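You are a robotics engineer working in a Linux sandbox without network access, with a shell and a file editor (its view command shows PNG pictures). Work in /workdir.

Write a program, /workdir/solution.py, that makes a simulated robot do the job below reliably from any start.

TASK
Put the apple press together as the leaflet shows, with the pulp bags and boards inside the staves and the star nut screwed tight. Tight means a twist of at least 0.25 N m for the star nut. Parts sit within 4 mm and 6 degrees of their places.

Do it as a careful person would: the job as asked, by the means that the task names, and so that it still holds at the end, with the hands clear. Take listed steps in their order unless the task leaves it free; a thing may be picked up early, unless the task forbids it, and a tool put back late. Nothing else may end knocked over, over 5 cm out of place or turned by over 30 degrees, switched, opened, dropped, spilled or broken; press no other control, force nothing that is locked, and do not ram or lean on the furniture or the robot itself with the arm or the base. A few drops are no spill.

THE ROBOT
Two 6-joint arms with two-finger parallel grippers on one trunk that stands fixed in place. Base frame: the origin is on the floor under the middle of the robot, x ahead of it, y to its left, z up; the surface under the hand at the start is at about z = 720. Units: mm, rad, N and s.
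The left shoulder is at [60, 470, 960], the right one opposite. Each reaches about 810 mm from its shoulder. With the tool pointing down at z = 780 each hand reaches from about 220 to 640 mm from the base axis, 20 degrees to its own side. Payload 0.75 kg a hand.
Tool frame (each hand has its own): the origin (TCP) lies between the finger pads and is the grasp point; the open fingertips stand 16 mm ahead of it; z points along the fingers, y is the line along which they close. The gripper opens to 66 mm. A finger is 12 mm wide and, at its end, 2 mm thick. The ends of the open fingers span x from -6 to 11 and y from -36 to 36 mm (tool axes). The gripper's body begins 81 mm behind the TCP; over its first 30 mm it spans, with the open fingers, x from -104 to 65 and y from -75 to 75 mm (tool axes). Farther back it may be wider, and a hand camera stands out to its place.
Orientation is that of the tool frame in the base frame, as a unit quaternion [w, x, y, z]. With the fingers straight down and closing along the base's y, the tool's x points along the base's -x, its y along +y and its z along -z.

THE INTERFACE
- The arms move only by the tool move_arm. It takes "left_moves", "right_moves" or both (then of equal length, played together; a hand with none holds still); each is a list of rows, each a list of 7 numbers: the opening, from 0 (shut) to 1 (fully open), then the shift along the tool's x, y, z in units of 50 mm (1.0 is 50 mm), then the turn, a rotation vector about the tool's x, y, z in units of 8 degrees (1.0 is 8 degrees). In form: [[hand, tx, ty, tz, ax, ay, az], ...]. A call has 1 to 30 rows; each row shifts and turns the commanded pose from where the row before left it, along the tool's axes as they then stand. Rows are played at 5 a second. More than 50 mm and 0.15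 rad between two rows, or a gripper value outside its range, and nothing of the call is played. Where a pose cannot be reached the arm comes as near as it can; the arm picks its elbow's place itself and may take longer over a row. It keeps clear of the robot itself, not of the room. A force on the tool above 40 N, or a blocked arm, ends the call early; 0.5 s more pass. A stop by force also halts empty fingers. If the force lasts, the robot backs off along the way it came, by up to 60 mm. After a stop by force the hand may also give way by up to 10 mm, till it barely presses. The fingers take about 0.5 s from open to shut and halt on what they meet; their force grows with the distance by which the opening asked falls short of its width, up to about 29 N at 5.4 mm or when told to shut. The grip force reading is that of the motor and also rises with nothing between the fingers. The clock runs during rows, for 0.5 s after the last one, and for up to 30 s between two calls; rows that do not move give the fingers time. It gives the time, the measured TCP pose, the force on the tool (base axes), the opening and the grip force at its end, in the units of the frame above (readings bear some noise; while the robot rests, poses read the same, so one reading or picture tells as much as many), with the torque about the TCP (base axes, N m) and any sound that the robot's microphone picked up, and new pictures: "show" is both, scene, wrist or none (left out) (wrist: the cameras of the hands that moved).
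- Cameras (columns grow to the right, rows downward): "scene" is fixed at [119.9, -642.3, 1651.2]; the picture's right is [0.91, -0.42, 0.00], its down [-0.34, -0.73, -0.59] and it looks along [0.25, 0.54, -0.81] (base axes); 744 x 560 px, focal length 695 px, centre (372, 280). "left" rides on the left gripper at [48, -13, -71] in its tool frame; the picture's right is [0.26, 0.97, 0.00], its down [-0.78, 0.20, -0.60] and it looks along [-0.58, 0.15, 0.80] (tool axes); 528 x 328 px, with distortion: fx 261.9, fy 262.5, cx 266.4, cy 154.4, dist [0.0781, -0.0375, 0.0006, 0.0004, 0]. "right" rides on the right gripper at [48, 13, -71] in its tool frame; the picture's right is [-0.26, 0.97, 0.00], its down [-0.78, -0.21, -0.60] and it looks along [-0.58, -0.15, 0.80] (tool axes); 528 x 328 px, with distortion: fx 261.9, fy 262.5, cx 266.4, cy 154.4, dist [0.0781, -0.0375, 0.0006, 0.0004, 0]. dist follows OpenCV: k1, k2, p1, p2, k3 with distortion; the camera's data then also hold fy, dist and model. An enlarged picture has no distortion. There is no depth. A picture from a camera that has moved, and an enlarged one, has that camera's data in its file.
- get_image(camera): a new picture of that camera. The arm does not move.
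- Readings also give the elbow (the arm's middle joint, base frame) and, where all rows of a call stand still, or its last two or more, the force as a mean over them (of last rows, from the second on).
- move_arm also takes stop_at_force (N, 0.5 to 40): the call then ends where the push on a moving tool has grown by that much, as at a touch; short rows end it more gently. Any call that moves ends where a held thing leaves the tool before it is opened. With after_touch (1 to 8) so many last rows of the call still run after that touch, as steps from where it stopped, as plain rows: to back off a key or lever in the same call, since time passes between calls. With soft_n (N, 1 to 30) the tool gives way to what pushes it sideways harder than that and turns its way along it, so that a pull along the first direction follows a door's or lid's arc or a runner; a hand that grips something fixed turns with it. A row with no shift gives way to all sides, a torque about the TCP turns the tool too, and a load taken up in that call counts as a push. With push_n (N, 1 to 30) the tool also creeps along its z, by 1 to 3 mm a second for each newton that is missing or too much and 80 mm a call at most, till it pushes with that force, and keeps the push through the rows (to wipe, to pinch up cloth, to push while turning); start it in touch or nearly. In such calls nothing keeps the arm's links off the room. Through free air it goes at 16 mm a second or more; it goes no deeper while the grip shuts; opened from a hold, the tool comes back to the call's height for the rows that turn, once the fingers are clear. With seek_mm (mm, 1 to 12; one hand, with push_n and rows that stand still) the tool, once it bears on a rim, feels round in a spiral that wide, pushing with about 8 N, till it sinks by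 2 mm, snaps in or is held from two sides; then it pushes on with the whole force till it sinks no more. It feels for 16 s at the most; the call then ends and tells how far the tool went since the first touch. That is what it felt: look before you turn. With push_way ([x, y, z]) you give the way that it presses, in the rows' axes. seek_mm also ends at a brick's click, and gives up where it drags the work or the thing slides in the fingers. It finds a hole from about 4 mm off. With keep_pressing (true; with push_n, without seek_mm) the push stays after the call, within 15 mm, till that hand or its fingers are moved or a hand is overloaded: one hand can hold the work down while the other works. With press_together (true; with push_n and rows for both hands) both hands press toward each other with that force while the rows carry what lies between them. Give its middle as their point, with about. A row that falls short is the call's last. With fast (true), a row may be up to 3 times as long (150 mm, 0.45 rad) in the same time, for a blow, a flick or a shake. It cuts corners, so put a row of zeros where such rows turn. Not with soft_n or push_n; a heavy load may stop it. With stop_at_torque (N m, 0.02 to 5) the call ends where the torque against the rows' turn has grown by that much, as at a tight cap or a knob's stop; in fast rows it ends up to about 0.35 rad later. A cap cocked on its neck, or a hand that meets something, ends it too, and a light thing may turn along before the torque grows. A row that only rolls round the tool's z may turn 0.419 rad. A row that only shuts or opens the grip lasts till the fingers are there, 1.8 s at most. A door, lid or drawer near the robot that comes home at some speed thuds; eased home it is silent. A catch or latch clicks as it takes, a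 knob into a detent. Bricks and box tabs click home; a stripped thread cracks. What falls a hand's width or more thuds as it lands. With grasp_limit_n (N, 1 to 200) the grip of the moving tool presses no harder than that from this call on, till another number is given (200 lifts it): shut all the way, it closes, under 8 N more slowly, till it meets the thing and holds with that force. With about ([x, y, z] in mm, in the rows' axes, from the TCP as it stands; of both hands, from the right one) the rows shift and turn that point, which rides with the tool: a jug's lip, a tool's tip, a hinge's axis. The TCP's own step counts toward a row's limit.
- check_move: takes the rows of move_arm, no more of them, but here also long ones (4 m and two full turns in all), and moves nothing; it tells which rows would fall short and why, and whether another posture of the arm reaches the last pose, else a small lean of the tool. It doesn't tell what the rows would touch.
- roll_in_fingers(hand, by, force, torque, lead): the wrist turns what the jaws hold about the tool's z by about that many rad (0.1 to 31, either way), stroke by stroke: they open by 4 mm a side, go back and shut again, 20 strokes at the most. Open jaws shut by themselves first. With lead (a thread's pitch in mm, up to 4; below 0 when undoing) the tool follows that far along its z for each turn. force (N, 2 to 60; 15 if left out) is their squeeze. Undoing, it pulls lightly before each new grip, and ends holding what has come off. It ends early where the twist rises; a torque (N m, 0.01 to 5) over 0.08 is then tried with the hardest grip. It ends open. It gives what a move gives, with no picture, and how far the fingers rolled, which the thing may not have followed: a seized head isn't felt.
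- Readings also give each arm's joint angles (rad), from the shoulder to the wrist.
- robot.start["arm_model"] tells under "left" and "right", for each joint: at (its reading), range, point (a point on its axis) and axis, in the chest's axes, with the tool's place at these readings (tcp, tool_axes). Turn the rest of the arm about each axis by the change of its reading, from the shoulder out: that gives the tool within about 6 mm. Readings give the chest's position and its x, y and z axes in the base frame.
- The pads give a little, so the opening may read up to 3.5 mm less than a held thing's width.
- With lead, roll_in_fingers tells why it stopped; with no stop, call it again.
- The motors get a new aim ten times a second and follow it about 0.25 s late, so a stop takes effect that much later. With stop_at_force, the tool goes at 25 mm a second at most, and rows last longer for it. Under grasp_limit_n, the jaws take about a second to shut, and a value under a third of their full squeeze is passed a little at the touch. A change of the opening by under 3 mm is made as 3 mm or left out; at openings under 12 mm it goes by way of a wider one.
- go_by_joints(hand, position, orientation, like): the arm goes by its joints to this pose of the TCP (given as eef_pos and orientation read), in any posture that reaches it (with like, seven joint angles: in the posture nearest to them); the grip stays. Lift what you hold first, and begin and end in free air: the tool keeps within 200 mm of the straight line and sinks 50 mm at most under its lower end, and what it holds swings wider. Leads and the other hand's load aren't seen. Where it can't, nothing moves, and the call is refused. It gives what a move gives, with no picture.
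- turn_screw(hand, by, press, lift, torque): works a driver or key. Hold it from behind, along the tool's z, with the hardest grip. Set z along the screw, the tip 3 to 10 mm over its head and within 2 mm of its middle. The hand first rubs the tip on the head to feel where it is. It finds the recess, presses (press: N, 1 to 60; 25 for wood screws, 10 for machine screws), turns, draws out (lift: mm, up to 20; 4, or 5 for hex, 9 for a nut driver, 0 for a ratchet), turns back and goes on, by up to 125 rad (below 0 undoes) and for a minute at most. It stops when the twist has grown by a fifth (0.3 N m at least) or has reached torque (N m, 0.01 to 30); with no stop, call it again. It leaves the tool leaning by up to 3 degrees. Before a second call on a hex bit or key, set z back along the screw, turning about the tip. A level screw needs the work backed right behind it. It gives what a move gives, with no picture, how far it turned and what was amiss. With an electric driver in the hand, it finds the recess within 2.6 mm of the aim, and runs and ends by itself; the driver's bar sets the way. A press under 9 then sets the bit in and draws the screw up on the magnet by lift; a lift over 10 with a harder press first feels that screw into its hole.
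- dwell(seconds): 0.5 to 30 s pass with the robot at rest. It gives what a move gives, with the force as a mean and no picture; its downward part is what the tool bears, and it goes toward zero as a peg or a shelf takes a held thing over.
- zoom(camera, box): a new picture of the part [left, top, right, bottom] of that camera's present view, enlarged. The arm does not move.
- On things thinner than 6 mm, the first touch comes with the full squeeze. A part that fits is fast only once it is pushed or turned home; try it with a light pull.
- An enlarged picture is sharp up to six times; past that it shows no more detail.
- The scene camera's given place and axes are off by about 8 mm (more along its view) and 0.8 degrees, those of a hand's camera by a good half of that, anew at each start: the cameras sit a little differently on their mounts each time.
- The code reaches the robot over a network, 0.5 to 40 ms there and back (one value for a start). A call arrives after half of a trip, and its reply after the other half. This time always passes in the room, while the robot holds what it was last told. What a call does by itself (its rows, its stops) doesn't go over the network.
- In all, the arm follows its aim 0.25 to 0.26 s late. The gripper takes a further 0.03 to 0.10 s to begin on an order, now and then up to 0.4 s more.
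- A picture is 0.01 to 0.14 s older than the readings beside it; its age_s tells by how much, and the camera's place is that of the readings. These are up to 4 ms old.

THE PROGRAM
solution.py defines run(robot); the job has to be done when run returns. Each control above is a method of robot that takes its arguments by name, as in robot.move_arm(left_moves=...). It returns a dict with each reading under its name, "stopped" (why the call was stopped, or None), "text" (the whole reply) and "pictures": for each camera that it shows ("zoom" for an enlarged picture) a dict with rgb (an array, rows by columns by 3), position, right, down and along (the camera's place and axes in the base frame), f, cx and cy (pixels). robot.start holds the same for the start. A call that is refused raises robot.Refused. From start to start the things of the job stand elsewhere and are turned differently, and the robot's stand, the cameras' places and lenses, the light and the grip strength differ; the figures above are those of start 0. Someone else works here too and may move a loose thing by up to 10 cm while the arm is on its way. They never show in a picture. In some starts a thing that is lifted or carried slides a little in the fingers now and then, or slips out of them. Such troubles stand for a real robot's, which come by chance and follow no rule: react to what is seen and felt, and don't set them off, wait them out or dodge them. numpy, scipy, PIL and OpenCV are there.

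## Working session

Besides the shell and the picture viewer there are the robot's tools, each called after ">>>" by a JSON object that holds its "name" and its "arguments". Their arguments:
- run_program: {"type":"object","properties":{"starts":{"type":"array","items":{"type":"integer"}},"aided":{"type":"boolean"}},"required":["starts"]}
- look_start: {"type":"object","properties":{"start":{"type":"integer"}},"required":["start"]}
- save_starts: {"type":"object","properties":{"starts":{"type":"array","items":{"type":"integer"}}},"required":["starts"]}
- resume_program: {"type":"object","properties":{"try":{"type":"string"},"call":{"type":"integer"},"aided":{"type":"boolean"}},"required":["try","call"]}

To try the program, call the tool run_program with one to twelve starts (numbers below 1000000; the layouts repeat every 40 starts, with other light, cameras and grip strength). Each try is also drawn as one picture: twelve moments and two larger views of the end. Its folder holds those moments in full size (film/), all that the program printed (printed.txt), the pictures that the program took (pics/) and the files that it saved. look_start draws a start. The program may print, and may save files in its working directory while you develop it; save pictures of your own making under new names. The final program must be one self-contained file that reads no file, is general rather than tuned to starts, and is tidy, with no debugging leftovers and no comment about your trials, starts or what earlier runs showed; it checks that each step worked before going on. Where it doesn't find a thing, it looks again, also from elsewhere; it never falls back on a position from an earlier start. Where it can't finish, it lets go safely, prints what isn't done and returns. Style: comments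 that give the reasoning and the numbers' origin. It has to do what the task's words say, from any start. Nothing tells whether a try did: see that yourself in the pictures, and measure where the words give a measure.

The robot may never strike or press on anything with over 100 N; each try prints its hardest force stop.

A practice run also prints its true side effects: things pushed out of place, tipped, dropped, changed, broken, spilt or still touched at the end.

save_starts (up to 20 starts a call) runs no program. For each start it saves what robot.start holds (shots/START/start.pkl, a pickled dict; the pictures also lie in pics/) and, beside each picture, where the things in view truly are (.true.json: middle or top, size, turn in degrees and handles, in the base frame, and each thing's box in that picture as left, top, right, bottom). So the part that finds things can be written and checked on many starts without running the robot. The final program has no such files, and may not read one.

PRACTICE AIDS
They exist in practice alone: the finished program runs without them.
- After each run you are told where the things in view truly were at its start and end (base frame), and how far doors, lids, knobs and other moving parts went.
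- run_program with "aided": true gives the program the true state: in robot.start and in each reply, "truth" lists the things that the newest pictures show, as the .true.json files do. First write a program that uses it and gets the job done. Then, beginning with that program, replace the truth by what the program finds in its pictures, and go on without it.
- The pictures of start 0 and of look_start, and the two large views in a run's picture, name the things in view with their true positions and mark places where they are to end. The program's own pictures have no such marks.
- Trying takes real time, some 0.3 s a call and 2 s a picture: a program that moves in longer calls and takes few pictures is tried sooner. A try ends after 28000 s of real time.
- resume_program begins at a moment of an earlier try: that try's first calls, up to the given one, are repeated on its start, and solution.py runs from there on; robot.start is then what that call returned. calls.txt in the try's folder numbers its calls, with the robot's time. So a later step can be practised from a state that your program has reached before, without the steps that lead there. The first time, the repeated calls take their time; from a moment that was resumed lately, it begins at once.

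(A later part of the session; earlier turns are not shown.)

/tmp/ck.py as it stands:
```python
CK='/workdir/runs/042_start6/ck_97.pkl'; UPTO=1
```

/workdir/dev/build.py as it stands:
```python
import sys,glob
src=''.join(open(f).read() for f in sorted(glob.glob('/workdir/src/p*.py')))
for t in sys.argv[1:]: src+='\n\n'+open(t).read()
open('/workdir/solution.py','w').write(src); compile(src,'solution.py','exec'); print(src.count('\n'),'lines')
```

```bash
cd /workdir && cat src/p74_plans.py src/p70_grasps.py
```

```text
# ------------------------------------------------------------------- plans

class Seat:
    """A part's place in the press, given in the pan's axes.

    The part begins to enter it `mouth` mm higher up and has to be `within` so many mm of its line by then.
    Each of `ways` is (cost, points in the seat's axes from just over the mouth out into free air), and each
    of `strokes` is (cost, angle by which the part is turned there before it is let go).
    """

    def __init__(self, kind, local, mouth, within, room, ways, strokes=((0, 0),)):
        self.kind, self.local, self.mouth, self.within, self.room = kind, local, mouth, within, room
        self.ways, self.strokes = ways, strokes


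def on_spindle(kind, z):
    mouth = SPINDLE_TOP - z
    return Seat(kind, shift(z=z), mouth, 0.9, 5, [(0, [(0, 0, mouth + 4.5), (0, 0, mouth + 32)]),
                                                  (0.4, [(0, 0, mouth + 4.5), (0, 0, mouth + 16)])])


def beside_spindle(z):
    """Ways for a half-round part: in from outside or, where the arm is too short for that, along its flat face."""
    return [(toll, [(0, 0, z), (0, 1, z + 18), (x, y, z + 21)]) for x, y, toll in ((0, 25, 0), (25, 7, 1), (-25, 7, 1))]


# A stave that came straight down could catch on the board, 4 mm beside it.  So it comes in low: from outside
# or, where the arm is too short for that, from the side on which there is no stave yet.
STAVE_WAYS = [(toll + extra, [(0, 0, 23), (2, 0, high - 2), (x, y, high)])
              for high, extra in ((55, 0), (36, 0.3)) for x, y, toll in ((22, 0, 0), (9, 22, 0.2), (9, -22, 0.2))]
BAG_SEATS = [Seat(BAG, turn(Z, a) @ shift(z=FLOOR), 18.5, 1.3, 3, beside_spindle(24)) for a in (0, math.pi)]
BOARD_SEATS = [Seat(BOARD, turn(Z, a) @ shift(z=115), 0, 1.3, 3, beside_spindle(6)) for a in (0, math.pi)]
STAVE_SEATS = [Seat(STAVE, turn(Z, rad(30 * k)) @ shift(POCKET_RADIUS, 0, FLOOR), 18.5, 0.9, 3, STAVE_WAYS)
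               for k in range(12)]
HOOP_SEAT = Seat(HOOP, shift(z=132), 18, 0.9, 4, [(0, [(0, 0, 22), (0, 0, 68)])])
BLOCK_SEAT, WASHER_SEAT = on_spindle(BLOCK, 131), on_spindle(WASHER, 159.5)
# The nut is first set on the spindle's top.  It is turned by whole sixths, so that the grip is the same each time.
STROKES = [(0, rad(120)), (0.8, rad(60))]
NUT_SEAT = Seat(NUT, shift(z=SPINDLE_TOP - 1), 0, 0.9, 8.5, [(0, [(0, 0, 5.5), (0, 0, 30)])], STROKES)
# The leaflet's steps 2 to 9.  Within a step the order is free.
STEPS = [BAG_SEATS, BOARD_SEATS, STAVE_SEATS[:6], STAVE_SEATS[6:], [HOOP_SEAT], [BLOCK_SEAT], [WASHER_SEAT], [NUT_SEAT]]
LIFT = [(0, 0, 20), (0, 0, 45)]     # the way up from where a thing is taken
DETOUR = 2.0        # what it costs to put a thing down on the way and take it anew


class Planner(Survey):
    """Choosing the order of the parts, and for each the arm, the grasp and any stop on the way."""

    def __init__(self, robot):
        super().__init__(robot)
        self.later = {}         # the seats for the present kind of part that are still to come, and their berths

    def loose(self, kind):
        return [t for t in self.all_of(kind) if t.seat is None]

    def open_seats(self, seats):
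        return [seat for seat in seats if all(thing.seat is not seat for thing in self.things)]

    def source(self, thing):
        """The fingers open well clear of a thing, unless it is in the pan or something else is too close for that."""
        if thing.holder:
            return Held(thing, GRASPS[thing.kind].only(inv(thing.local), thing.holder.width + 1))
        for room in (8.5, 5, 3)[2 * int(np.linalg.norm((thing.middle - self.pan.T[:3, 3])[:2]) < 80):]:
            berth = Berth(self, thing, thing.T, LIFT, room)
            if self.taking(berth) < 2 * DETOUR:
                break
        return berth

    def taking(self, source):
        return Transfer(self.arms, [(source, Held(source.thing, source.grasps))]).cost

    def ration(self, sources):
        """Put a toll on those of some like parts that later seats will need.

        Many a seat is within reach of one arm only, and so is many a part.
        """
        costs = np.array([[min(Transfer(self.arms, [(source, b) for b in berths], 3 * DETOUR).cost, 3 * DETOUR)
                           for berths in self.later.values()] for source in sources])
        without = [np.delete(costs, k, 0) for k in range(len(sources))]
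        tolls = [rest[linear_sum_assignment(rest)].sum() for rest in without]
        for source, toll in zip(sources, tolls):
            source.toll = toll - min(tolls)

    def berths(self, seat, thing):
        T = self.pan.T @ seat.local
        berths = [Berth(self, thing, T, np.array(way) @ T[:3, :3].T, seat.room, toll + extra, seat, stroke)
                  for toll, way in seat.ways for extra, stroke in seat.strokes]
        return [b for b in berths if Placed(thing.solids(b.way[-1] @ T)).gap(b.obstacles, 8) >= 8]

    def order(self, kind):
        """The open seats for a kind, with their berths, in an order in which no part is in the way of a later one.

        It is found backwards: with all of them filled, the part that is easiest to take out goes in last.
        """
        steps = [self.open_seats(step) for step in STEPS if step[0].kind is kind]
        things, order = list(self.things), {}
        parts = {seat: copy.copy(self.probe) for step in steps for seat in step}
        for seat, part in parts.items():
            part.kind, part.local = kind, self.pan.T @ seat.local

        def cost(seat):
            return Transfer(self.arms, [(Held(parts[seat], GRASPS[kind]), berth) for berth in berths[seat]]).cost

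        for step in steps[::-1]:
            for _ in step:
                self.things = things + list(parts.values())
                berths = {seat: self.berths(seat, parts[seat]) for seat in step if seat in parts}
                last = min(berths, key=cost)
                order = {last: berths[last], **order}
                del parts[last]
        self.things = things
        return order

    def neighbours(self, thing):
        """All that stands out from the table and the work boards, but for this thing."""
        return Placed([s for t in self.things if t is not thing and not t.holder
                       for s in t.solids()[t.kind in (MAT, TRAY):]] + [(STAND, np.eye(4))])

    def stations(self, thing, rests, count):
        """Up to so many berths, drawn at random round the pan, at which a thing can be left in one of these poses."""
        others = self.neighbours(thing)
        for _ in range(30 * count):
            rest = rests[self.random.integers(len(rests))]
            x, y = self.random.normal((self.pan.T[0, 3] - 60, self.pan.T[1, 3] / 2), (100, 190))
            place = shift(x, y) @ turn(Z, self.random.uniform(-math.pi, math.pi))
            level = self.level_under(thing.kind, place, rest)
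            gap = Placed(thing.solids(shift(z=level) @ place @ rest)).gap(others, 45) if level else 0
            if gap > 12 and count:
                count -= 1
                yield Berth(self, thing, shift(z=level) @ place @ rest, [(0, 0, 6), (0, 0, 36)], 6, (45 - gap) / 60)

    def park(self, source, rests):
        """A transfer to any station, in the first of these poses for which there is one."""
        for rest in rests:
            transfer = Transfer(self.arms, [(source, station) for station in self.stations(source.thing, [rest], 80)])
            if transfer:
                return transfer.chosen()
        raise Stuck(f"no way was found to move a {source.thing.kind.name}")

    def plan(self, seat, things, detour=DETOUR, whim=0.0):
        """The first transfer on the cheapest way of one of these things to a seat, directly or by a station.

        Random tolls of up to `whim` keep a choice that has failed from being made over and over.
        """
        sources, targets = [self.source(thing) for thing in things], self.berths(seat, things[0])
        if len(sources) > 1:
            self.ration(sources)
        for source in sources:
            source.toll += self.random.uniform(0, whim, len(source.grasps.costs))
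        for target in targets:
            target.toll += self.random.uniform(0, whim)
        best = Transfer(self.arms, [(s, t) for s in sources for t in targets])
        if best.cost < detour + 0.5:
            return best.chosen()
        total, rests = best.cost, [rest for rest, _ in seat.kind.rests]
        taking = {s: self.taking(s) for s in sources}
        source = min(sources, key=taking.get)
        # A stave is laid on its face or on its edge, whichever suits the next grasp; all else is left upright.
        for n, station in enumerate(self.stations(source.thing, rests if seat.kind is STAVE else rests[:1], 900)):
            if total <= taking[source] + detour or (n >= 200 and total < np.inf):
                break
            first = Transfer(self.arms, [(source, station)], total - detour)
            if first:
                second = Transfer(self.arms, [(station, t) for t in targets], total - detour - first.cost)
                if second:
                    best, total = first, first.cost + second.cost + detour
        # If one stop will not do, the thing is moved anyhow, and upright if it can be: from there it may.
        return best.chosen() if best else self.park(source, rests)


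# ------------------------------------------------------------------ grasps

PAD = np.array([3.0, 0.0, 10.0])    # the middle of the finger pads, in the tool's axes
BACK = 42.0                         # mm that the open hand comes in and draws off along its fingers


class Grasps:
    """The ways to pinch a kind of thing, and the turns after which the thing is the same as before.

    Each of `lines` is (point between the pads, closing direction, width, cost).  The hand comes from above,
    leaning about the closing direction by each of `tilts` (degrees), and either way round.  The thing is the same
    after each turn by `period` degrees and, if it is `reversible`, upside down.
    """

    def __init__(self, kind, lines, tilts, period, reversible=False):
        self.period = rad(period)
        ends = [np.eye(4)] + [shift(z=2 * kind.mesh.middle[2]) @ turn(Y, math.pi)] * reversible
        self.symmetries = np.array([turn(Z, rad(a)) @ end for end in ends for a in range(0, 360, period)])
        body, rows = Placed([(s, np.eye(4)) for s in kind.solids]), []
        for point, closing, width, cost in lines:
            for tilt in tilts:
                ahead = rot(closing * rad(tilt)) @ -Z
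                for y in (closing, -closing):
                    R = np.c_[np.cross(y, ahead), y, ahead]
                    G = pose(point - R @ PAD, R)
                    if Placed(hand_solids(G, width)[2:]).gap(body, 6) >= 6:
                        rows.append((G, width, cost))
        self.poses, self.widths, self.costs = (np.array(column) for column in zip(*rows))

    def only(self, G, width):
        """The same thing with this one grasp."""
        single = copy.copy(self)
        single.poses, single.widths, single.costs = G[None], np.array([width]), np.zeros(1)
        return single


def half_round_lines(r, flat, z, cost=0.0):
    """From flat to round face.  The spindle stands at the flat's middle, so the finger has to go in beside it."""
    lines = []
    for x in (0, 11, -11, 16, -16, 21, -21):
        top = math.sqrt(r * r - max(abs(x) - 3, 0) ** 2)
        lines.append(((x, (top + flat) / 2, z), Y, top - flat, cost + abs(x) / 20))
    return lines


def slanting_lines(r, flat, z):
    """Along a radius, askew to the flat face.  They hold less well, but the hand can lean in other directions."""
    lines = []
    for degrees in (12, -12, 22, -22, 32, -32):
        closing, near = rot(Z * rad(degrees)) @ Y, flat / math.cos(rad(degrees)) - 5 * abs(math.tan(rad(degrees)))
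        lines.append((closing * (r + near) / 2 + Z * z, closing, r - near, 1.5 + abs(degrees) / 8))
    return lines


TILTS = range(-80, 81, 8)
STAVE_TOP = STAVE_LENGTH - 8
GRASPS = {
    # The lines off the stave's middle are for one that lies: they keep the fingertips off the table.
    STAVE: Grasps(STAVE, [((0, 0, STAVE_TOP), X, 10, 0), ((0, 0, STAVE_TOP), Y, 22, 0.8),
                          ((4, 0, STAVE_TOP), Y, 22, 1.6), ((-4, 0, STAVE_TOP), Y, 22, 1.6)], TILTS, 180, True),
    BAG: Grasps(BAG, half_round_lines(50, 9, 76) + slanting_lines(50, 9, 76), TILTS, 360, True),
    BOARD: Grasps(BOARD, half_round_lines(52, 8, 10.5) + half_round_lines(52, 8, 12.5, 0.7)
                  + slanting_lines(52, 8, 10.5), TILTS, 360, True),
    BLOCK: Grasps(BLOCK, [((0, 0, 21), X, 56, 0)], TILTS, 15, True),
    WASHER: Grasps(WASHER, [((0, 0, 8.5), X, 42, 0)], TILTS, 15),
    NUT: Grasps(NUT, [((0, 0, 22), Y, 49, 0), ((0, 0, 22), X, 56, 0.6)], range(-176, 181, 8), 60),
    HOOP: Grasps(HOOP, [((66, 0, 35), X, 7, 0)], TILTS, 180)}


def strain(q, tools):
    """What speaks against postures: a leaning hand, and joints near their ends or the arm near its full stretch."""
    tilt = np.arccos(np.clip(-tools[..., 2, 2], -1, 1))
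    room = np.minimum(q - Q_LOW, Q_HIGH - q)
    cost = 0.5 * tilt ** 2 + (np.maximum(0, 1 - room / [0.2, 0.2, 0.4, 0.4, 0.3, 0.3]) ** 2).sum(-1)
    return np.where(reachable(q, 0.03) & (tilt < rad(88)), cost, np.inf)


class Berth:
    """A pose at which a thing is taken or left, and what each grasp of each arm would cost there.

    `way` are the shifts (base axes) that lead the held thing from there into free air, `room` is how far each
    open finger stands off the thing, `toll` is what speaks against the berth itself, and the hand has to be able
    to turn the thing there by the angle `stroke`, clockwise.
    """

    def __init__(self, cell, thing, T, way, room, toll=0.0, seat=None, stroke=0.0):
        self.cell, self.thing, self.T, self.room, self.toll, self.seat = cell, thing, T, room, toll, seat
        self.way, self.grasps, self.known, self.stroke = [pose(w) for w in way], GRASPS[thing.kind], {}, stroke
        self.landmark = cell.pan.T

    def survey(self, arm, grasps):
        """Postures and their strain for every symmetry and grasp, heedless of obstacles, and each grasp's least."""
        if (arm, grasps) not in self.known:
            tools = (self.T @ grasps.symmetries)[:, None] @ grasps.poses
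            turned = [self.T @ turn(Z, -a) @ inv(self.T) @ tools for a in np.arange(self.stroke, 0.01, -rad(20))]
            tools = np.array([w @ tools for w in self.way[::-1]] + [tools @ shift(z=-BACK), tools] + turned[::-1]
                             + [t @ shift(z=-BACK) for t in turned[:1]])
            q = arm.joints_for(tools)
            steady = np.abs(np.diff(q, axis=0)).max((0, 3)) < 1.0
            cost = strain(q, tools)
            cost = np.where(steady, (cost[len(self.way) + 1] + cost.max(0)) / 2, np.inf)
            self.known[arm, grasps] = q, cost, cost.min(0)
        return self.known[arm, grasps]

    @cached_property
    def obstacles(self):
        return self.cell.obstacles(None, but=[self.thing])

    def least(self, arm, grasps):
        """For each grasp, what it costs at the very least, as far as that has been worked out."""
        return self.survey(arm, grasps)[2]

    def cost(self, arm, grasps, k):
        """What grasp k costs with the obstacles in mind, and the symmetry to use."""
        if (arm, grasps, k) not in self.known:
            q, strains, least = self.survey(arm, grasps)
            width, best = grasps.widths[k], (np.inf, 0)
            for s in np.argsort(strains[:, k]):
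                if strains[s, k] >= best[0]:
                    break
                fingers, rest = 6.0, 8.0        # clearances that are enough; much less is only a last resort
                for n, posture in list(enumerate(q[:, s, k]))[::-1]:
                    solids = arm.solids(posture, min(width + 2 * self.room * (n >= len(self.way)), FULL_OPENING))
                    fingers = Placed(solids[:2]).gap(self.obstacles, fingers)
                    rest = Placed(solids[2:]).gap(self.obstacles, rest) if fingers > 0 else 0
                    if rest < 5:
                        break
                else:
                    cramped = 1.5 * (1 - fingers / 6) ** 2 + 3 * max(0, 1 - fingers) + (8 - rest)
                    best = min(best, (strains[s, k] + cramped, s))
            self.known[arm, grasps, k], least[k] = best, best[0]
        return self.known[arm, grasps, k]


class Held:
    """Stands in for a berth where the thing is in a hand already, or where any grasp will do."""

    def __init__(self, thing, grasps):
        self.thing, self.grasps, self.T, self.toll = thing, grasps, thing.T, 0.0

    def least(self, arm, grasps):
        return np.full(len(grasps.poses), 0 if self.thing.holder in (arm, None) else np.inf)

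    def cost(self, arm, grasps, k):
        return 0.0, 0


class Transfer:
    """The cheapest way, if it costs less than `bound`, for an arm to bring a thing from a source to a target."""

    def __init__(self, arms, pairs, bound=np.inf):
        self.cost = np.inf
        options = []
        for source, target in pairs:
            for arm in arms:
                tolls = source.grasps.costs + source.toll + target.toll
                least = tolls + source.least(arm, source.grasps) + target.least(arm, source.grasps)
                options += [(least[k], tolls[k], k, arm, source, target) for k in np.flatnonzero(least < bound)]
        for least, toll, k, arm, source, target in sorted(options, key=lambda o: o[0]):
            if least >= self.cost:
                break
            grasps = source.grasps
            there, end = target.cost(arm, grasps, k)
            here, start = source.cost(arm, grasps, k) if there < np.inf else (0, 0)
            if here + there + toll < min(self.cost, bound):
                self.cost, self.width = here + there + toll, grasps.widths[k]
                self.arm, self.source, self.target = arm, source, target
                self.symmetry, self.grasp = grasps.symmetries[start], grasps.poses[k]
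                self.goal = target.T @ grasps.symmetries[end]

    def chosen(self):
        """Turn the thing's axes so that `grasp` is the tool's pose in them, and `goal` theirs at the end."""
        self.source.thing.relabel(self.symmetry)
        return self

    def __bool__(self):
        return bool(self.cost < np.inf)
```

```bash
cd /workdir && ls runs/063_start15 runs/063_start15/dbg | head -50; cat runs/063_start15/printed.txt | tail -40; cat dev/x_coax.py; cat dev/mk.sh; cat dev/d.py
```

```text
runs/063_start15:
calls.txt
dbg
film
film.png
log.txt
pics
printed.txt
solution.py

runs/063_start15/dbg:
0100_001_bag_r.jpg
0100_002_bag_r.jpg
def run(robot):
    r=begin(robot); c=pick(robot,CK)
    try:
        things=c.loose(KIND)
        if KIND is BAG: things=[t for t in things if toppled(t)]
        for th in things:
            for k in range(7):
                s=c.coaxing([th])
                if not s: break
                if c.make(s): c.find_again(th)
                log('now',th.middle,th.T[:3,2])
    except Exception: log(traceback.format_exc()); print('FAILED',traceback.format_exc().splitlines()[-1])

#!/bin/bash
# dev/mk.sh 'checkpoint glob' UPTO [tail]
echo "CK='/workdir/runs/$1'; UPTO=$2" > /tmp/ck.py
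cd /workdir && python dev/build.py dev/harness.py dev/h_job.py /tmp/ck.py dev/t_res.py $3
import glob,pickle,time,sys
for f in sorted(glob.glob('/workdir/src/p*.py')): exec(compile(open(f).read(),f,'exec'))
from PIL import Image
np.set_printoptions(precision=2,suppress=True,linewidth=200)
def show(ims,cols=2,out='/tmp/v.png'):
    h=max(i.shape[0] for i in ims); w=max(i.shape[1] for i in ims); M=np.zeros((h*((len(ims)+cols-1)//cols),w*cols,3),np.uint8)
    for k,i in enumerate(ims): M[k//cols*h:k//cols*h+i.shape[0],k%cols*w:k%cols*w+i.shape[1]]=i
    Image.fromarray(M).save(out)
def draw(p,items,scale=1,col=(0,255,0),im=None,occl=True):
    if im is None: im=cv2.resize(p.rgb,None,fx=scale,fy=scale,interpolation=cv2.INTER_AREA if scale<1 else cv2.INTER_CUBIC)
    for k,(m,T) in enumerate(items):
        for u in Outline(p,m,T,(items[:k]+items[k+1:]+p.robot_solids) if occl else []).uv:
            cv2.circle(im,tuple(int(round(x*16)) for x in (u+.5)*scale-.5),10,col,-1,cv2.LINE_AA,4)
    return im
def label(im,t): cv2.putText(im,str(t),(4,16),0,.5,(0,0,0),3); cv2.putText(im,str(t),(4,16),0,.5,(255,255,255),1); return im
class R0: pass
def load(n,run='013'):
    D=pickle.load(open(f'/workdir/runs/{run}_start{n}/rec.pkl','rb')); r=R0(); r.start=D['start']; return Cell(r),D
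def goto(c,d):
    for a,q,w in zip(c.arms,d['q'],d['w']): a.arrive(q); a.width=w
    return Picture(dict(scene=c.scene,left=c.arms[0].camera,right=c.arms[1].camera)[d['cam']],d['data'],c.robot_solids())
def truepan(D): tp=[t for t in D['truth'] if 'pan' in t['name']][0]; return shift(*tp['centre'][:2],720)@turn(Z,rad(tp['yaw']))@shift(0,11)
STARTS=[0,1,2,4,6,7,13,15,17]
def truerack(D):
    S=[t for t in D['truth'] if 'stave' in t['name']]; c=np.array([t['centre'][:2] for t in S]); return shift(*(c.min(0)+c.max(0))/2,729)@turn(Z,rad(S[0]['yaw']+90))
def calibrated(n):
    c,D=load(n); P=truepan(D); K=truerack(D)
    pan=c.add(PAN,P,spread((.4,.4,.3),(.03,.03,.4))); rack=c.add(RACK,K,spread((1,1,.3),(.03,.03,.5)))
    for it in range(2):
        pics=[]
        for d in D['rec']:
            p=goto(c,d); p.tag=d['tag']
            for th in (pan,rack)[:it+1]:
                f=c.fit(th,[p])
                if f.score>0.4 and f.amount>40: f.accept()
            pics.append(p.freeze())
        if it==0:
            for o in c.arms+[a.camera for a in c.arms]+[c.scene]: c.belief.restart(o.block,np.diag(o.doubt**2))
            pan.put(P,spread((.4,.4,.3),(.03,.03,.4)))
    for p in pics: p.maps={}
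    return c,D,pics
import json
def shot_truth(n):
    allt={}
    for cam in('scene','left','right'):
        for t in json.load(open(f'/workdir/shots/{n}/pics/000_{cam}.true.json'))['things']: allt[(t['name'],tuple(t['centre']))]=t
    return dict(truth=list(allt.values()))
def blank(n):
    r=R0(); r.start=pickle.load(open(f'/workdir/shots/{n}/start.pkl','rb')); c=Cell(r); c.unexplored=[]; return c
def closeups():
    A=pickle.load(open('/workdir/runs/009_start0/cal.pkl','rb')); r=R0(); r.start=A['start']; c=Cell(r); P=shift(453,-40,720)@turn(Z,rad(-90)); out={}
    def go(d):
        for a in c.arms: a.arrive(read_joints(d['read'],a.name)); a.width=d['read'][a.name+'_width']
        return Picture(c.arms[d['side']=='right'].camera,d['pic'],c.robot_solids())
    pan=c.add(PAN,P,spread((.4,.4,.3),(.03,.03,.4)))
    for it in range(2):
        for d in A['D']:
            if d['what']=='pan':
                f=c.fit(pan,[go(d)])
                if f.score>.4: f.accept()
        if it==0:
            for o in c.arms+[a.camera for a in c.arms]: c.belief.restart(o.block,np.diag(o.doubt**2))
    for d in A['D']: out.setdefault(d['what'],[]).append(go(d).freeze())
    return c,out
def loadck(path):
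    exec(open('/workdir/dev/harness.py').read().split('def overlay')[0],globals())
    global ROB
    ROB=R0(); return restore(path)
def centre(t): return t.middle
def loadjob(p):
    c=loadck('/workdir/runs/'+p); c.__class__=Job
    if c.bare.shape!=TILES.shape[:2]: c.bare=np.pad(c.bare,[(2,4),(0,0)]); c.map_under([t for t in c.things if t.kind in GRASPS and t.kind is not STAVE])
    m=c.all_of(MAT)[0]; T=c.square_patch()[1]
    if np.linalg.norm((T-m.T)[:2,3])>20: m.local=T
    return c
def planview(c,extra=[],out='/tmp/v.png',ret=False):
    im=np.full((640,1300,3),255,np.uint8); px=lambda p:np.int32(np.c_[620-p[:,1],800-p[:,0]])
    for t in TILES[c.bare>0]: u=px(t[None])[0]; im[max(u[1]-5,0):u[1]+5,u[0]-5:u[0]+5]=(200,215,255)
    for pairs,col in [(t.solids(),(0,0,0)) for t in c.things]+extra:
        for s,T in pairs: cv2.polylines(im,[cv2.convexHull(px(apply(T,s.corners)))],True,col,1)
    if ret: return im
    Image.fromarray(im).save(out)
```

```bash
cd /workdir && cat src/p60_cell.py src/p50_arm.py; cat dev/harness.py dev/h_job.py dev/t_job.py
```

```text
# ------------------------------------------------------------ the work cell

class Stuck(Exception):
    """A step could not be done; the text says which."""


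TABLE_TOP = Solid(box(-400, 1400, -1200, 1200, TABLE - 100, TABLE))
STAND = Solid(box(-400, 163, -620, 620, 0, 835))            # what the arms are bolted to
# Till the things are found, all the room that they and the leaflet could fill is kept out of.
UNEXPLORED = [Solid(box(200, 1400, -800, 800, TABLE, TABLE + SPINDLE_TOP + 15)),
              Solid(box(580, 1400, -500, 500, TABLE, TABLE + 330))]
# Loose things may be moved unseen, and there is clutter.  None of it is higher than this.
HEADROOM = TABLE + 110
HOME = np.array([0.0, -0.65, 2.1, 0.0, 1.45, 0.0])           # drawn in over the stand, out of the other arm's way


def reachable(q, margin=0.0):
    return ((q > Q_LOW + margin) & (q < Q_HIGH - margin)).all(-1)


def effort(q0, q1):
    """About the seconds that a move between two postures takes."""
    return (np.abs(q1 - q0) * [2.5, 2.5, 2.0, 1.3, 1.3, 1.3]).max(-1)


class Cell:
    """The robot and what it believes to be around it: looking, and moving without touching anything."""

    def __init__(self, robot):
        self.robot, self.belief, self.arms = robot, Belief(), []
        self.arms += [Arm(robot, self.belief, name, self.arms) for name in ("left", "right")]
        self.scene = Camera(self.belief, "scene", robot.start["pictures"]["scene"])
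        self.cameras = [self.scene] + [arm.camera for arm in self.arms]
        self.things, self.unexplored = [], UNEXPLORED
        self.random = np.random.default_rng(0)

    def other(self, arm):
        return self.arms[arm is self.arms[0]]

    def add(self, kind, T, doubt):
        self.things.append(Thing(self.belief, kind, T, doubt))
        return self.things[-1]

    def all_of(self, kind):
        return [t for t in self.things if t.kind is kind]

    # Moving.

    def obstacles(self, arm, but=()):
        """All that this arm and its load must not touch; with no arm, all that is not the robot's or in its hands."""
        pairs = [(s, np.eye(4)) for s in [TABLE_TOP, STAND] + self.unexplored]
        pairs += [s for thing in self.things if thing not in but and thing.holder is None for s in thing.solids()]
        return Placed(pairs + (self.other(arm).with_load(self.other(arm).q) if arm else []))

    def route(self, arm, q0, q1, margin=18.0):
        """Postures that lead from q0 to q1 by straight, free legs: the quickest of some detours, or None."""
        obstacles = self.obstacles(arm)
        ends = [Placed(arm.with_load(q)) for q in (q0, q1)]
        gaps = [end.gap(obstacles, margin) for end in ends]

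        def free(a, b):
            n = int(effort(a, b) / 0.07) + 1
            for k in sorted(range(1, n + 1), key=lambda k: -(k & -k)):       # coarse to fine
                q = a + (b - a) * k / n
                solids = Placed(arm.with_load(q))
                # Where an end lies low, or closer to something than the margin, the way may too, near that end.
                height = min(end.low[:, 2].min() - 8 + 0.7 * np.linalg.norm((solids.low - end.low)[0, :2])
                             for end in ends)
                need = min([margin] + [g - 1.5 + 25 * effort(q, end) for g, end in zip(gaps, (q0, q1))])
                if solids.low[:, 2].min() < min(height, HEADROOM) or solids.gap(obstacles, margin) < need:
                    return False
            return True

        def exits(q):
            """The hand raised, or drawn back along its fingers."""
            T = arm.tool_at(q)
            out = arm.joints_for(np.array([S for h in (50, 110) for S in (shift(z=h) @ T, T @ shift(z=-h))]))
            return [e for e in out if reachable(e) and effort(e, q) < 1.5] + [q + h * lift for h in (0.1, 0.25, 0.5)]

        lift = np.array([0, -1, 0, 0, 0, 0])
        pairs = [(a, b) for a in exits(q0) for b in exits(q1)]
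        ways = [[]] + [[(q0 + q1) / 2 + h * lift] for h in (0.1, 0.2, 0.35, 0.5)] + [[a, b] for a, b in pairs]
        for k in range(300):
            a, b = pairs[k % len(pairs)]
            size = self.random.uniform(0.3, 1.3) * np.array([0.3, 0.25, 0.3, 0.4, 0.4, 0.4])
            via = a + (b - a) * self.random.uniform() + size * (self.random.normal(size=6) + 0.8 * lift)
            ways.append([[via], [via, b], [a, via], [a, via, b]][k % 4])
        ways = [[q0] + way + [q1] for way in ways if all(reachable(q) for q in way)]
        for way in sorted(ways, key=lambda w: sum(effort(a, b) + 0.5 for a, b in zip(w, w[1:]))):
            if all(free(a, b) for a, b in zip(way, way[1:])):
                return way
        return None

    def go(self, arm, q):
        """Go to a posture; the other arm draws back first if it is in the way."""
        way, other = self.route(arm, arm.q, q), self.other(arm)
        if way is None and other.load is None and effort(other.q, HOME) > 0.2:
            other.follow(other.through(self.route(other, other.q, HOME) or []))
            way = self.route(arm, arm.q, q)
        way = way or self.route(arm, arm.q, q, 8.0)
        if way is None:
            raise Stuck(f"the {arm.name} arm finds no free way")
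        arm.follow(arm.through(way))

    # Looking.

    def robot_solids(self):
        solids = self.arms[0].solids() + self.arms[1].solids() + [(STAND, np.eye(4))]
        return solids + [(LIMBS[0], a.frames_at(a.q)[0]) for a in self.arms]

    def bodies(self, but=()):
        return [(t.kind.mesh, t.T) for t in self.things if t not in but and t.kind is not MAT]

    def picture(self, camera, points=None, border=12.0):
        """A new picture, enlarged (six times at most) to these points and `border` mm round them."""
        low, high = np.zeros(2), camera.size.astype(float)
        if points is not None:
            seen = apply(inv(camera.T), points)
            seen = seen[seen[:, 2] > 20]
            if len(seen):
                uv = seen[:, :2] / seen[:, 2:] * camera.f + camera.centre
                pad = border * camera.f / np.median(seen[:, 2])
                low, high = np.clip(uv.min(0) - pad, 0, high), np.clip(uv.max(0) + pad, 0, high)
        size = camera.size * np.clip(((high - low) / camera.size).max(), 1 / 6, 1)
        corner = np.clip((low + high - size) / 2, 0, camera.size - size)
        reply = self.robot.zoom(camera=camera.name, box=np.round(np.r_[corner, corner + size]).astype(int).tolist())
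        return Picture(camera, reply["pictures"]["zoom"], self.robot_solids())

    def fit(self, thing, pictures):
        return Fit(thing, pictures, self.bodies(but=[thing]))

    def in_sight(self, T, camera, points, bodies):
        """The share of the points that this camera would see from pose T."""
        view = inv(T)
        seen = apply(view, points)
        uv = seen[:, :2] / np.maximum(seen[:, 2:], 1) * camera.f + camera.centre
        inside = (seen[:, 2] > 40) & ((uv > 12) & (uv < camera.size - 12)).all(1)
        return np.mean(inside & ~hidden(seen, [(body, view @ at) for body, at in bodies]))

    def viewpoint(self, arm, points, distance, elevation=(35, 88), cost=None, share=0.8, but=(), avoid=None,
                  screens=None):
        """A free posture whose camera sees the points from within these distances (mm) and elevations (deg)."""
        n, camera = 1500, arm.camera
        azimuth, up = self.random.uniform(-math.pi, math.pi, n), np.radians(self.random.uniform(*elevation, n))
        along = -np.c_[np.cos(up) * np.cos(azimuth), np.cos(up) * np.sin(azimuth), np.sin(up)]
        right = np.cross(along, self.random.normal(size=(n, 3)))
        right /= np.linalg.norm(right, axis=1, keepdims=True)
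        T = np.tile(np.eye(4), (n, 1, 1))
        T[:, :3, :3] = np.stack([right, np.cross(along, right), along], 2)
        T[:, :3, 3] = np.mean(points, 0) - along * self.random.uniform(*distance, (n, 1))
        # The fingers stand in the picture's lower part, so the points are put above its middle.
        T = T @ turn(X, rad(-6 if arm.width > 50 else -21))
        q = arm.joints_for(T @ inv(camera.mount))
        T, q = T[reachable(q, 0.1)], q[reachable(q, 0.1)]
        costs = effort(arm.q, q) + (cost(T, q) if cost else 0)
        obstacles = self.obstacles(arm)
        bodies = self.bodies(but) + (screens or self.other(arm).solids()) + [(STAND, np.eye(4))]
        for k in np.argsort(costs)[:150]:
            solids = Placed(arm.with_load(q[k]))
            if (solids.low[:, 2].min() > HEADROOM and solids.gap(obstacles, 25) >= 25
                    and (avoid is None or solids.gap(avoid, 45) >= 45)
                    and self.in_sight(T[k], camera, points, bodies + solids.pairs[:2]) >= share):
                return q[k]
        return None


# -------------------------------------------------------------------- arms

COUNT = 2 * math.pi / 4096      # the joints' readings come in these steps
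# How far the links may truly stand from the readings: for good (rad), by their weight (rad per N m),
# changing as the arm moves (rad), and all together (mm).  These make up the "some millimetres and
# 2 to 6 degrees" of the robot's description.
OFFSET_DOUBT = np.radians([1.2, 1.0, 1.0, 3.0, 2.2, 3.0])
SAG_DOUBT = np.radians([0, 0.03, 0.04, 0.35, 0.25, 0])
PLAY_DOUBT = np.array([0.7, 0.8, 0.9, 1.5, 1.5, 1.5]) * 1e-3
BASE_DOUBT = np.array([3.5, 3.5, 3.0])
# How far a joint stops short of its command (rad), measured by moving each way in free air: friction,
# the friction that comes with the load (per N m), and the give under the load (per N m).
FRICTION = np.array([2.0, 4.0, 8.0, 4.0, 4.0, 2.0]) * 1e-3
LOAD_FRICTION = np.array([0, 1.25, 0, 0, 0, 0]) * 1e-3
DROOP = np.array([0, 2.5, 1.8, 9.0, 9.0, 0]) * 1e-3
ROW_MM, ROW_RAD = 50.0, rad(8)      # the units of a row


class Interrupted(Exception):
    """A move of this arm was ended early by the robot."""

    def __init__(self, arm, why):
        super().__init__(why)
        self.arm = arm


def read_joints(reply, name):
    return np.round(np.delete(reply[name + "_joint angles"], 2) / COUNT) * COUNT


def eased(length):
    """Fractions of a way of `length` full rows, one for each row, starting and ending slowly."""
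    n = 1
    while True:
        k = np.arange(n)
        steps = np.minimum(1, np.minimum((k + 1) / 2.5, (n - k) / 3.5))
        if steps.sum() >= length:
            return np.cumsum(steps) / steps.sum()
        n += 1


class Arm:
    """One arm: where it truly is, and how to bring it to a true pose in spite of its soft joints."""

    def __init__(self, robot, belief, name, both):
        self.robot, self.belief, self.name, self.both = robot, belief, name, both
        self.sign = 1 if name == "right" else -1
        self.errors = np.zeros(27)          # offset, sag, play and rounding of each joint; shift of the whole arm
        self.doubt = np.r_[OFFSET_DOUBT, SAG_DOUBT, PLAY_DOUBT, [0.3 * COUNT] * 6, BASE_DOUBT]
        self.block = belief.join(self, self.doubt)
        self.reading = self.aim = self.goal = read_joints(robot.start, name)
        self.command = forward(self.sign, self.aim)
        self.width, self.opening = robot.start[name + "_width"], FULL_OPENING
        self.reply, self.cached = robot.start, None
        self.load, self.gripped = None, 0.0     # what it holds, and the opening read on taking that
        self.way = np.zeros(6)              # -1 to 1: which way each joint last went
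        self.trim = np.zeros((2, 6))        # what the lag was lately seen to be beyond the above, each way
        self.camera = Camera(belief, name, robot.start["pictures"][name], self)

    # Where it is.

    def correct(self, d):
        self.errors = self.errors + d
        self.cached = None

    def bend(self, q):
        """True joint angles less their readings, near the posture q."""
        offset, sag, play = self.errors[:18].reshape(3, 6)
        return offset + sag * weight_torques(self.sign, q) + play

    def frames_at(self, q):
        return [shift(*self.errors[24:]) @ F for F in link_frames(self.sign, q)]

    def tool_at(self, q):
        return shift(*self.errors[24:]) @ forward(self.sign, q)

    def joints_for(self, T):
        return inverse(self.sign, shift(*-self.errors[24:]) @ T)

    def state(self):
        if self.cached is None:
            q = self.reading + self.bend(self.reading) + self.errors[18:24]
            self.cached = q, self.tool_at(q)
        return self.cached

    @property
    def q(self):
        return self.state()[0]

    @property
    def tool(self):
        return self.state()[1]

    T = tool        # as the carrier of a thing

    def twist(self):
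        """How the tool's motion about the base origin depends on the errors."""
        J = joint_twists(self.sign, self.q)
        A = np.zeros((6, len(self.belief.P)))
        A[:, self.block] = np.hstack([J, J * weight_torques(self.sign, self.reading), J, J, np.eye(6, 3)])
        return A

    def arrive(self, reading):
        """Take new joint readings; what was learnt of play and rounding fades with the way gone."""
        travel = np.abs(reading - self.reading)
        keep = np.r_[np.ones(12), np.exp(-(travel + 0.1 * travel.sum()) / 0.5), [travel.sum() < 1e-9] * 6, 1, 1, 1]
        self.belief.fade(self.block, keep, self.doubt)
        self.errors = self.errors * keep
        self.reading, self.cached = reading, None

    def solids(self, q=None, opening=None):
        return arm_solids(self.frames_at(self.q if q is None else q), self.width if opening is None else opening)

    def with_load(self, q):
        """The solids of the arm in the posture q, and of what it holds."""
        return self.solids(q) + (self.load.solids(self.tool_at(q) @ self.load.local) if self.load else [])

    # How it is moved.

    def lag(self, q, way):
        load = weight_torques(self.sign, q)
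        usual = way * (FRICTION + LOAD_FRICTION * np.abs(load)) - DROOP * load
        return usual + self.trim[0] * (1 - way) / 2 + self.trim[1] * (1 + way) / 2

    def take(self, reply):
        """Both arms are read from each reply, as one that is left at rest creeps by some millimetres."""
        self.reply = reply
        for arm in self.both:
            arm.width = reply[arm.name + "_width"]
            arm.arrive(read_joints(reply, arm.name))

    def anchor(self):
        """Rows count from the commanded pose, which no reading tells; go_by_joints sets it outright."""
        self.way = np.zeros(6)
        self.trim -= self.trim.mean(0)      # what both ways share is the command's drift, which ends here
        self.aim = self.reading + self.lag(self.reading, self.way)
        T = self.command = forward(self.sign, self.aim)
        x, y, z, w = Rotation.from_matrix(T[:3, :3]).as_quat().tolist()
        self.take(self.robot.go_by_joints(hand=self.name, position=T[:3, 3].tolist(), orientation=[w, x, y, z],
                                          like=np.insert(self.aim, 2, 0).tolist()))
        self.goal = self.reading

    def rows_to(self, aim):
        """Rows that take the command to these joint angles.  They count to three decimals only."""
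        mm, deg = apart(self.command, forward(self.sign, aim))
        if mm > 48 or deg > 8.3:
            return self.rows_to((self.aim + aim) / 2) + self.rows_to(aim)
        step = inv(self.command) @ forward(self.sign, aim)
        row = np.round(np.r_[step[:3, 3] / ROW_MM, rotvec(step) / ROW_RAD], 3)
        self.aim, self.command = aim, moved(self.command, row * np.repeat([ROW_MM, ROW_RAD], 3))
        return [[self.opening / FULL_OPENING] + row.tolist()]

    def rows_through(self, path):
        """Rows for true joint angles, one set a row; each command leads by the joint's expected lag."""
        rows = []
        for q in path:
            goal = q - self.bend(q)
            self.way = np.clip(self.way + (goal - self.goal) / 1e-3, -1, 1)
            self.goal = goal
            rows += self.rows_to(goal + self.lag(goal, self.way))
        return rows

    def send(self, rows, **options):
        for k in range(0, len(rows), 30):
            self.take(self.robot.move_arm(**{self.name + "_moves": rows[k:k + 30]}, **options))
            if self.reply["stopped"]:
                why = self.reply["stopped"]
                self.anchor()
                raise Interrupted(self, why)

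    def follow(self, path, gain=0.5, **options):
        """Go through true joint angles.  That share (`gain`) of the lag left over is allowed for from then on."""
        gone = np.ptp([self.goal + self.bend(self.goal)] + list(path), axis=0) > 4e-3
        self.send(self.rows_through(path), **options)
        miss = np.clip(self.goal - self.reading, -0.012, 0.012) * gone
        for side, way in zip(self.trim, (-1, 1)):
            side += gain * miss * np.where(self.way * way > 0, 1, 0.3)

    def leg(self, q0, q1, speed=1.0):
        """Joint angles, a row apart, straight from q0 to q1."""
        frames = forward(self.sign, np.linspace(q0, q1, 7))
        steps = np.array([apart(a, b) for a, b in zip(frames, frames[1:])]).max(0) * 6
        length = max(steps[0] / 44, steps[1] / 7.8, np.abs(q1 - q0).max() / 0.16)
        return list(q0 + eased(length / speed)[:, None] * (q1 - q0))

    def through(self, postures):
        return [q for a, b in zip(postures, postures[1:]) for q in self.leg(a, b, 0.8 if self.load else 1.0)]

    def line(self, A, B, speed=1.0):
        """Joint angles, a row apart, that take the tool straight from pose A to pose B."""
        mm, deg = apart(A, B)
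        d = difference(B, A)
        return list(self.joints_for(np.array([nudged(A, d * s) for s in eased(max(mm / 44, deg / 7.8) / speed)])))

    def glide(self, *poses, speed=0.5, **options):
        """Take the tool straight through these poses."""
        poses = [self.tool_at(self.goal + self.bend(self.goal))] + list(poses)
        self.follow([q for A, B in zip(poses, poses[1:]) for q in self.line(A, B, speed)], **options)

    def home_in(self, T, onward):
        """Come to pose T once more, every joint from the side that leads on to the pose `onward`.

        A joint that turns back stands still for a while and then slips, so all first draw back together.
        """
        q = self.joints_for(T)
        ahead = self.joints_for(onward) - q
        back = np.where(ahead < 0, 1, -1) * np.maximum(np.abs(ahead) * 8 / apart(T, onward)[0], 5e-3)
        self.follow([q + share * back for share in (1, 1, 0.55, 0.2, 0, 0)])

    def nudge(self, *shifts, **options):
        """Shift the command by each of these from where it is now (base axes).  In touch, its lead is a push."""
        T = forward(self.sign, self.aim)
        self.send([row for s in shifts for row in self.rows_to(inverse(self.sign, pose(s) @ T))], **options)
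        self.goal = self.reading

    @property
    def lead(self):
        """How far (mm) the command lies below the one that would hold the tool where it is in free air."""
        free = self.reading + self.lag(self.reading, self.way)
        return forward(self.sign, free)[2, 3] - forward(self.sign, self.aim)[2, 3]

    def set_opening(self, mm):
        self.opening = min(mm, FULL_OPENING)
        self.send(self.rows_to(self.aim))

    def pinch(self, width):
        """Shut the fingers.  Returns whether they hold something that wide (they give, so it reads a little less)."""
        self.opening = 0
        self.send(self.rows_to(self.aim) * 3)
        return -5 < self.width - width < 3

    @property
    def torque(self):
        """N m about the vertical against a clockwise turn of the tool, with the joints' friction."""
        return self.reply[self.name + "_wrist_torque"][2]

    @property
    def dropped(self):
        return self.load is not None and self.width < self.gripped - 5
# ---- dev harness: call counter, log, overlays, checkpoints
import pickle,time,traceback,os,io,sys
np.set_printoptions(precision=2,suppress=True,linewidth=220)
class Counted:
    def __init__(s,r): s.r=r; s.n=0; s.start=r.start; s.Refused=r.Refused; s.truth=r.start.get('truth'); s.last=r.start
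    def __getattr__(s,k):
        f=getattr(s.r,k)
        def g(**kw):
            s.n+=1; r=f(**kw); s.last=r
            if r.get('truth'): s.truth=r['truth']
            if r.get('stopped'): log('STOP',k,r['stopped'])
            return r
        return g
ROB=None; T0=time.time()
def log(*a):
    with open('log.txt','a') as f: print('%4d %5.0f'%(ROB.n if ROB else 0,(ROB.last.get('t') or 0) if ROB else 0),*['%.2f'%x if isinstance(x,float) else x for x in a],file=f)
def _statics():
    d={k:v for k,v in globals().items() if isinstance(v,(type,Kind,Mesh))}
    for k,v in list(d.items()):
        if isinstance(v,Kind): d[k+'.mesh']=v.mesh
    for k in('UNEXPLORED','FINGERS','PALM','LIMBS'):
        for i,v in enumerate(globals()[k]): d[f'{k}{i}']=v
    for i,v in enumerate([s for st in STEPS for s in st]): d[f'SEAT{i}']=v
    d['robot']=ROB; return d
def checkpoint(obj,tag):
    ids={id(v):k for k,v in _statics().items()}
    class P(pickle.Pickler):
        def persistent_id(s,o): return ids.get(id(o))
    for a in obj.arms: a.reply={k:v for k,v in a.reply.items() if k!='pictures'}
    later,obj.later=getattr(obj,'later',{}),{}
    with open(f'ck_{ROB.n}.pkl','wb') as f: P(f).dump(obj)
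    obj.later=later
    log('CHECKPOINT',tag)
def vec(arm,k): return np.array(arm.reply[arm.name+"_"+k])
def restore(path):
    d=_statics()
    class U(pickle.Unpickler):
        def persistent_load(s,k): return d[k]
    ROB.n=int(path.rsplit('_',1)[1][:-4]); return U(open(path,'rb')).load()
def overlay(p,items):
    im=p.rgb.copy()
    for o,col in items:
        for u in o.uv: cv2.circle(im,tuple(int(round(x*16)) for x in u),12,col,-1,cv2.LINE_AA,4)
    return im
_fit=Cell.fit; FITS=[0]
def _logfit(self,thing,pictures):
    f=_fit(self,thing,pictures); FITS[0]+=1; os.makedirs('dbg',exist_ok=True); d=difference(f.T,thing.T)
    log('  fit',FITS[0],thing.kind.name,''.join(p.camera.name[0] for p in pictures),'like %.2f score %.2f col %.2f n %.0f surp %.1f'%(f.likeness,f.score,f.colour,f.amount,f.surprise),'moved',d[:3],np.degrees(d[3:]))
    for p,o in zip(pictures,f.outlines(f.delta)):
        cv2.imwrite('dbg/%04d_%03d_%s_%s.jpg'%(ROB.n,FITS[0],thing.kind.name.split()[0],p.camera.name[0]),overlay(p,[(o,(0,255,0))])[...,::-1])
    return f
Cell.fit=_logfit
def begin(robot):
    global ROB; ROB=Counted(robot); return ROB
def describe(c):
    for t in c.things:
        if t.kind is not STAVE: log(t.kind.name,centre(t),'z',t.T[2,3],'lean',lean(t.T),'yaw',math.degrees(heading(t.T)))
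    for a in c.arms: log(a.name,'off',np.degrees(a.errors[:6]),'base',a.errors[24:],'cast',a.camera.cast)
def logged(cls,name,fmt):
    f=getattr(cls,name)
    def g(self,*a,**k):
        r=f(self,*a,**k); log(name,*fmt(self,r,*a,**k)); return r
    setattr(cls,name,g)
logged(Survey,'candidates',lambda s,r,kind,*a:(kind.name,' | '.join('%.2f (%.0f,%.0f) l%.0f'%(v,*apply(T,kind.mesh.middle)[:2],lean(T)) for v,T in r[:5])))
logged(Survey,'confirm',lambda s,r,things:([t.kind.name for t in things],'false:',[t.kind.name for t in r]))
_cover=Survey.cover
def _savecover(self,*a):
    r=_cover(self,*a); os.makedirs('dbg',exist_ok=True); log('cover',len(r))
    for i,p in enumerate(r): cv2.imwrite('dbg/%04d_cover%02d.jpg'%(ROB.n,i),p.rgb[...,::-1])
    return r
Survey.cover=_savecover
def centre(t): return t.middle
# ---- dev: logging of the job's steps
def _seatname(s): return '%s%d'%(s.kind.name,round(math.degrees(heading(s.local))/30)%12) if s else 'station'
def rel(th,goal):
    d=difference(th.T,goal); R=goal[:3,:3]; return 'off',R.T@d[:3],np.degrees(R.T@d[3:])
logged(Planner,'order',lambda s,r,kind:[_seatname(x) for x in r])
logged(Planner,'plan',lambda s,r,seat,things,*a:(_seatname(seat),r.arm.name,'held' if r.source.thing.holder else centre(r.source.thing),'->',_seatname(r.target.seat),r.goal[:3,3],'cost',r.cost,'tilt %.0f'%(180-lean(r.grasp)),'w',float(r.width),'way',r.target.way[-1][:3,3]))
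logged(Hands,'take',lambda s,r,t:(r,'width',float(t.arm.width),'of',float(t.width)))
logged(Hands,'arrive',lambda s,r,t:(r,*rel(t.arm.load,t.goal),'grasp off %.1f mm %.1f deg'%apart(inv(t.arm.load.local),t.grasp)))
logged(Hands,'enter',lambda s,r,arm,goal,m:(r,*rel(arm.load,goal),'F',vec(arm,'wrist_force')))
logged(Hands,'deliver',lambda s,r,t,*a:(r,*rel(t.source.thing,t.goal)))
logged(Hands,'sink',lambda s,r,arm,goal,h:(h,*rel(arm.load,goal),'F',vec(arm,'wrist_force')))
_br=Hands.bring
def _logbr(s,arm,T,on,pt,*a):
    m=lambda:T[:3,:3].T@(apply(arm.tool,pt)-apply(T,pt)); b=m(); n=ROB.n; r=_br(s,arm,T,on,pt,*a); log('bring (tool axes)',b,'->',m(),ROB.n-n); return r
Hands.bring=_logbr
def truth_of(c,th):
    r=ROB.get_image(camera='scene'); tr=r.get('truth') or []; key=dict(bag='bag',board='board',stave='stave').get(th.kind.name,th.kind.name)
    T=[t for t in tr if key in t['name']]; pn=[t for t in tr if 'pan' in t['name']]
    if not T or not pn: return None
    P=shift(*pn[0]['centre'][:2],720)@turn(Z,rad(pn[0]['yaw']))@shift(0,11); near=apply(inv(c.pan.T),centre(th)); t=min(T,key=lambda t:np.linalg.norm(apply(inv(P),t['centre'])-near))
    d=apply(inv(P),t['centre'])-near
    return (d,t['yaw']-pn[0]['yaw'],t['tilt']) if np.linalg.norm(d)<25 else None
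_fill=Job.fill
def _logfill(s,seat):
    _fill(s,seat); th=[t for t in s.things if t.seat is seat][0]
    log('FILLED',_seatname(seat),'misfit %.1f mm %.1f deg'%tuple(misfit(th,s.pan.T@seat.local)),*(['truth-belief',truth_of(s,th)] if ROB.truth else [])); checkpoint(s,_seatname(seat))
Job.fill=_logfill
_fa=Job.find_again
def _logfa(s,th): log('LOST',th.kind.name,centre(th),'held' if th.holder else ''); _fa(s,th); log('FOUND',th.kind.name,centre(th),'lean',lean(th.T))
Job.find_again=_logfa
def adopt(c):
    "an old checkpoint becomes a Job"
    c.__class__=Job
    if c.bare.shape!=TILES.shape[:2]: c.bare=np.pad(c.bare,[(2,4),(0,0)]); c.map_under([t for t in c.things if t.kind in GRASPS and t.kind is not STAVE])
    for k,v in dict(later={},sighted={},tight=False,cameras=[c.scene]+[a.camera for a in c.arms]).items(): c.__dict__.setdefault(k,v)
    for t in c.things+[c.probe]: t.__dict__.setdefault('seat',None); t.__dict__.setdefault('carrier',t.__dict__.pop('holder',None))
    c.__dict__.setdefault('turned',0.); c.__dict__.setdefault('friction',[.15])
    for a in c.arms: a.both=c.arms; a.__dict__.setdefault('gripped',0.); a.__dict__.setdefault('command',forward(a.sign,a.aim))
    return c
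_lg=Hands.let_go
def _loglg(s,arm,o):
    if not arm.load: log('let go of nothing, width',float(arm.width))
    _lg(s,arm,o)
Hands.let_go=_loglg
def sounds(arm): return [l for l in arm.reply['text'].splitlines() if 'sound' in l.lower() or 'hear' in l.lower()]
logged(Job,'follow_nut',lambda s,r,nut:(r,'yaw',math.degrees(heading(nut.T)),'lean',lean(nut.T),'pan',s.pan.T[:2,3],math.degrees(heading(s.pan.T))))
logged(Job,'screw',lambda s,r,nut:(r,))
_wi=Hands.wind
def _logwi(s,arm,T,n,a,*p,**k):
    try: _wi(s,arm,T,n,a,*p,**k)
    finally: log('wind %.0f got %.1f'%(math.degrees(a),math.degrees(heading(T@inv(arm.tool)))),'F',vec(arm,'wrist_force'),'T',vec(arm,'wrist_torque'),'w',float(arm.width),sounds(arm))
Hands.wind=_logwi
_cg=Counted.__getattr__
def _cget(s,k):
    f=_cg(s,k)
    def g(**kw):
        r=f(**kw); x=[l for l in r.get('text','').splitlines() if 'sound' in l.lower() or 'heard' in l.lower()]
        if x: log('SOUND',x)
        return r
    return g
Counted.__getattr__=_cget
_ro=Cell.route
def _logro(s,arm,q0,q1,*a):
    g=[Placed(arm.with_load(q)).gap(Placed(s.other(arm).with_load(s.other(arm).q)),40) for q in(q0,q1)]
    if min(g)<25: log('CLOSE to other arm',arm.name,np.array(g))
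    return _ro(s,arm,q0,q1,*a)
Cell.route=_logro
_sv=Survey.survey
def _logsv(s): _sv(s); describe(s); checkpoint(s,"surveyed")
Survey.survey=_logsv
logged(Shoves,'make',lambda s,r,sh:(r,sh.arm.name,sh.thing.kind.name,'cost',sh.cost,'w',float(sh.opening),'end',apply(sh.end,sh.thing.kind.mesh.middle),'lean',lean(sh.end),'axis',sh.end[:3,2],'F',vec(sh.arm,'wrist_force')))
def finish(c,work):
    for step in (work,c.withdraw):
        try: step()
        except Exception: log(traceback.format_exc()); print('FAILED',traceback.format_exc().splitlines()[-1])
    print('calls',ROB.n,'real',round(time.time()-T0),'cpu',round(time.process_time()),'undone:',c.undone())
def run(robot):
    c=Job(begin(robot)); finish(c,c.work)
```

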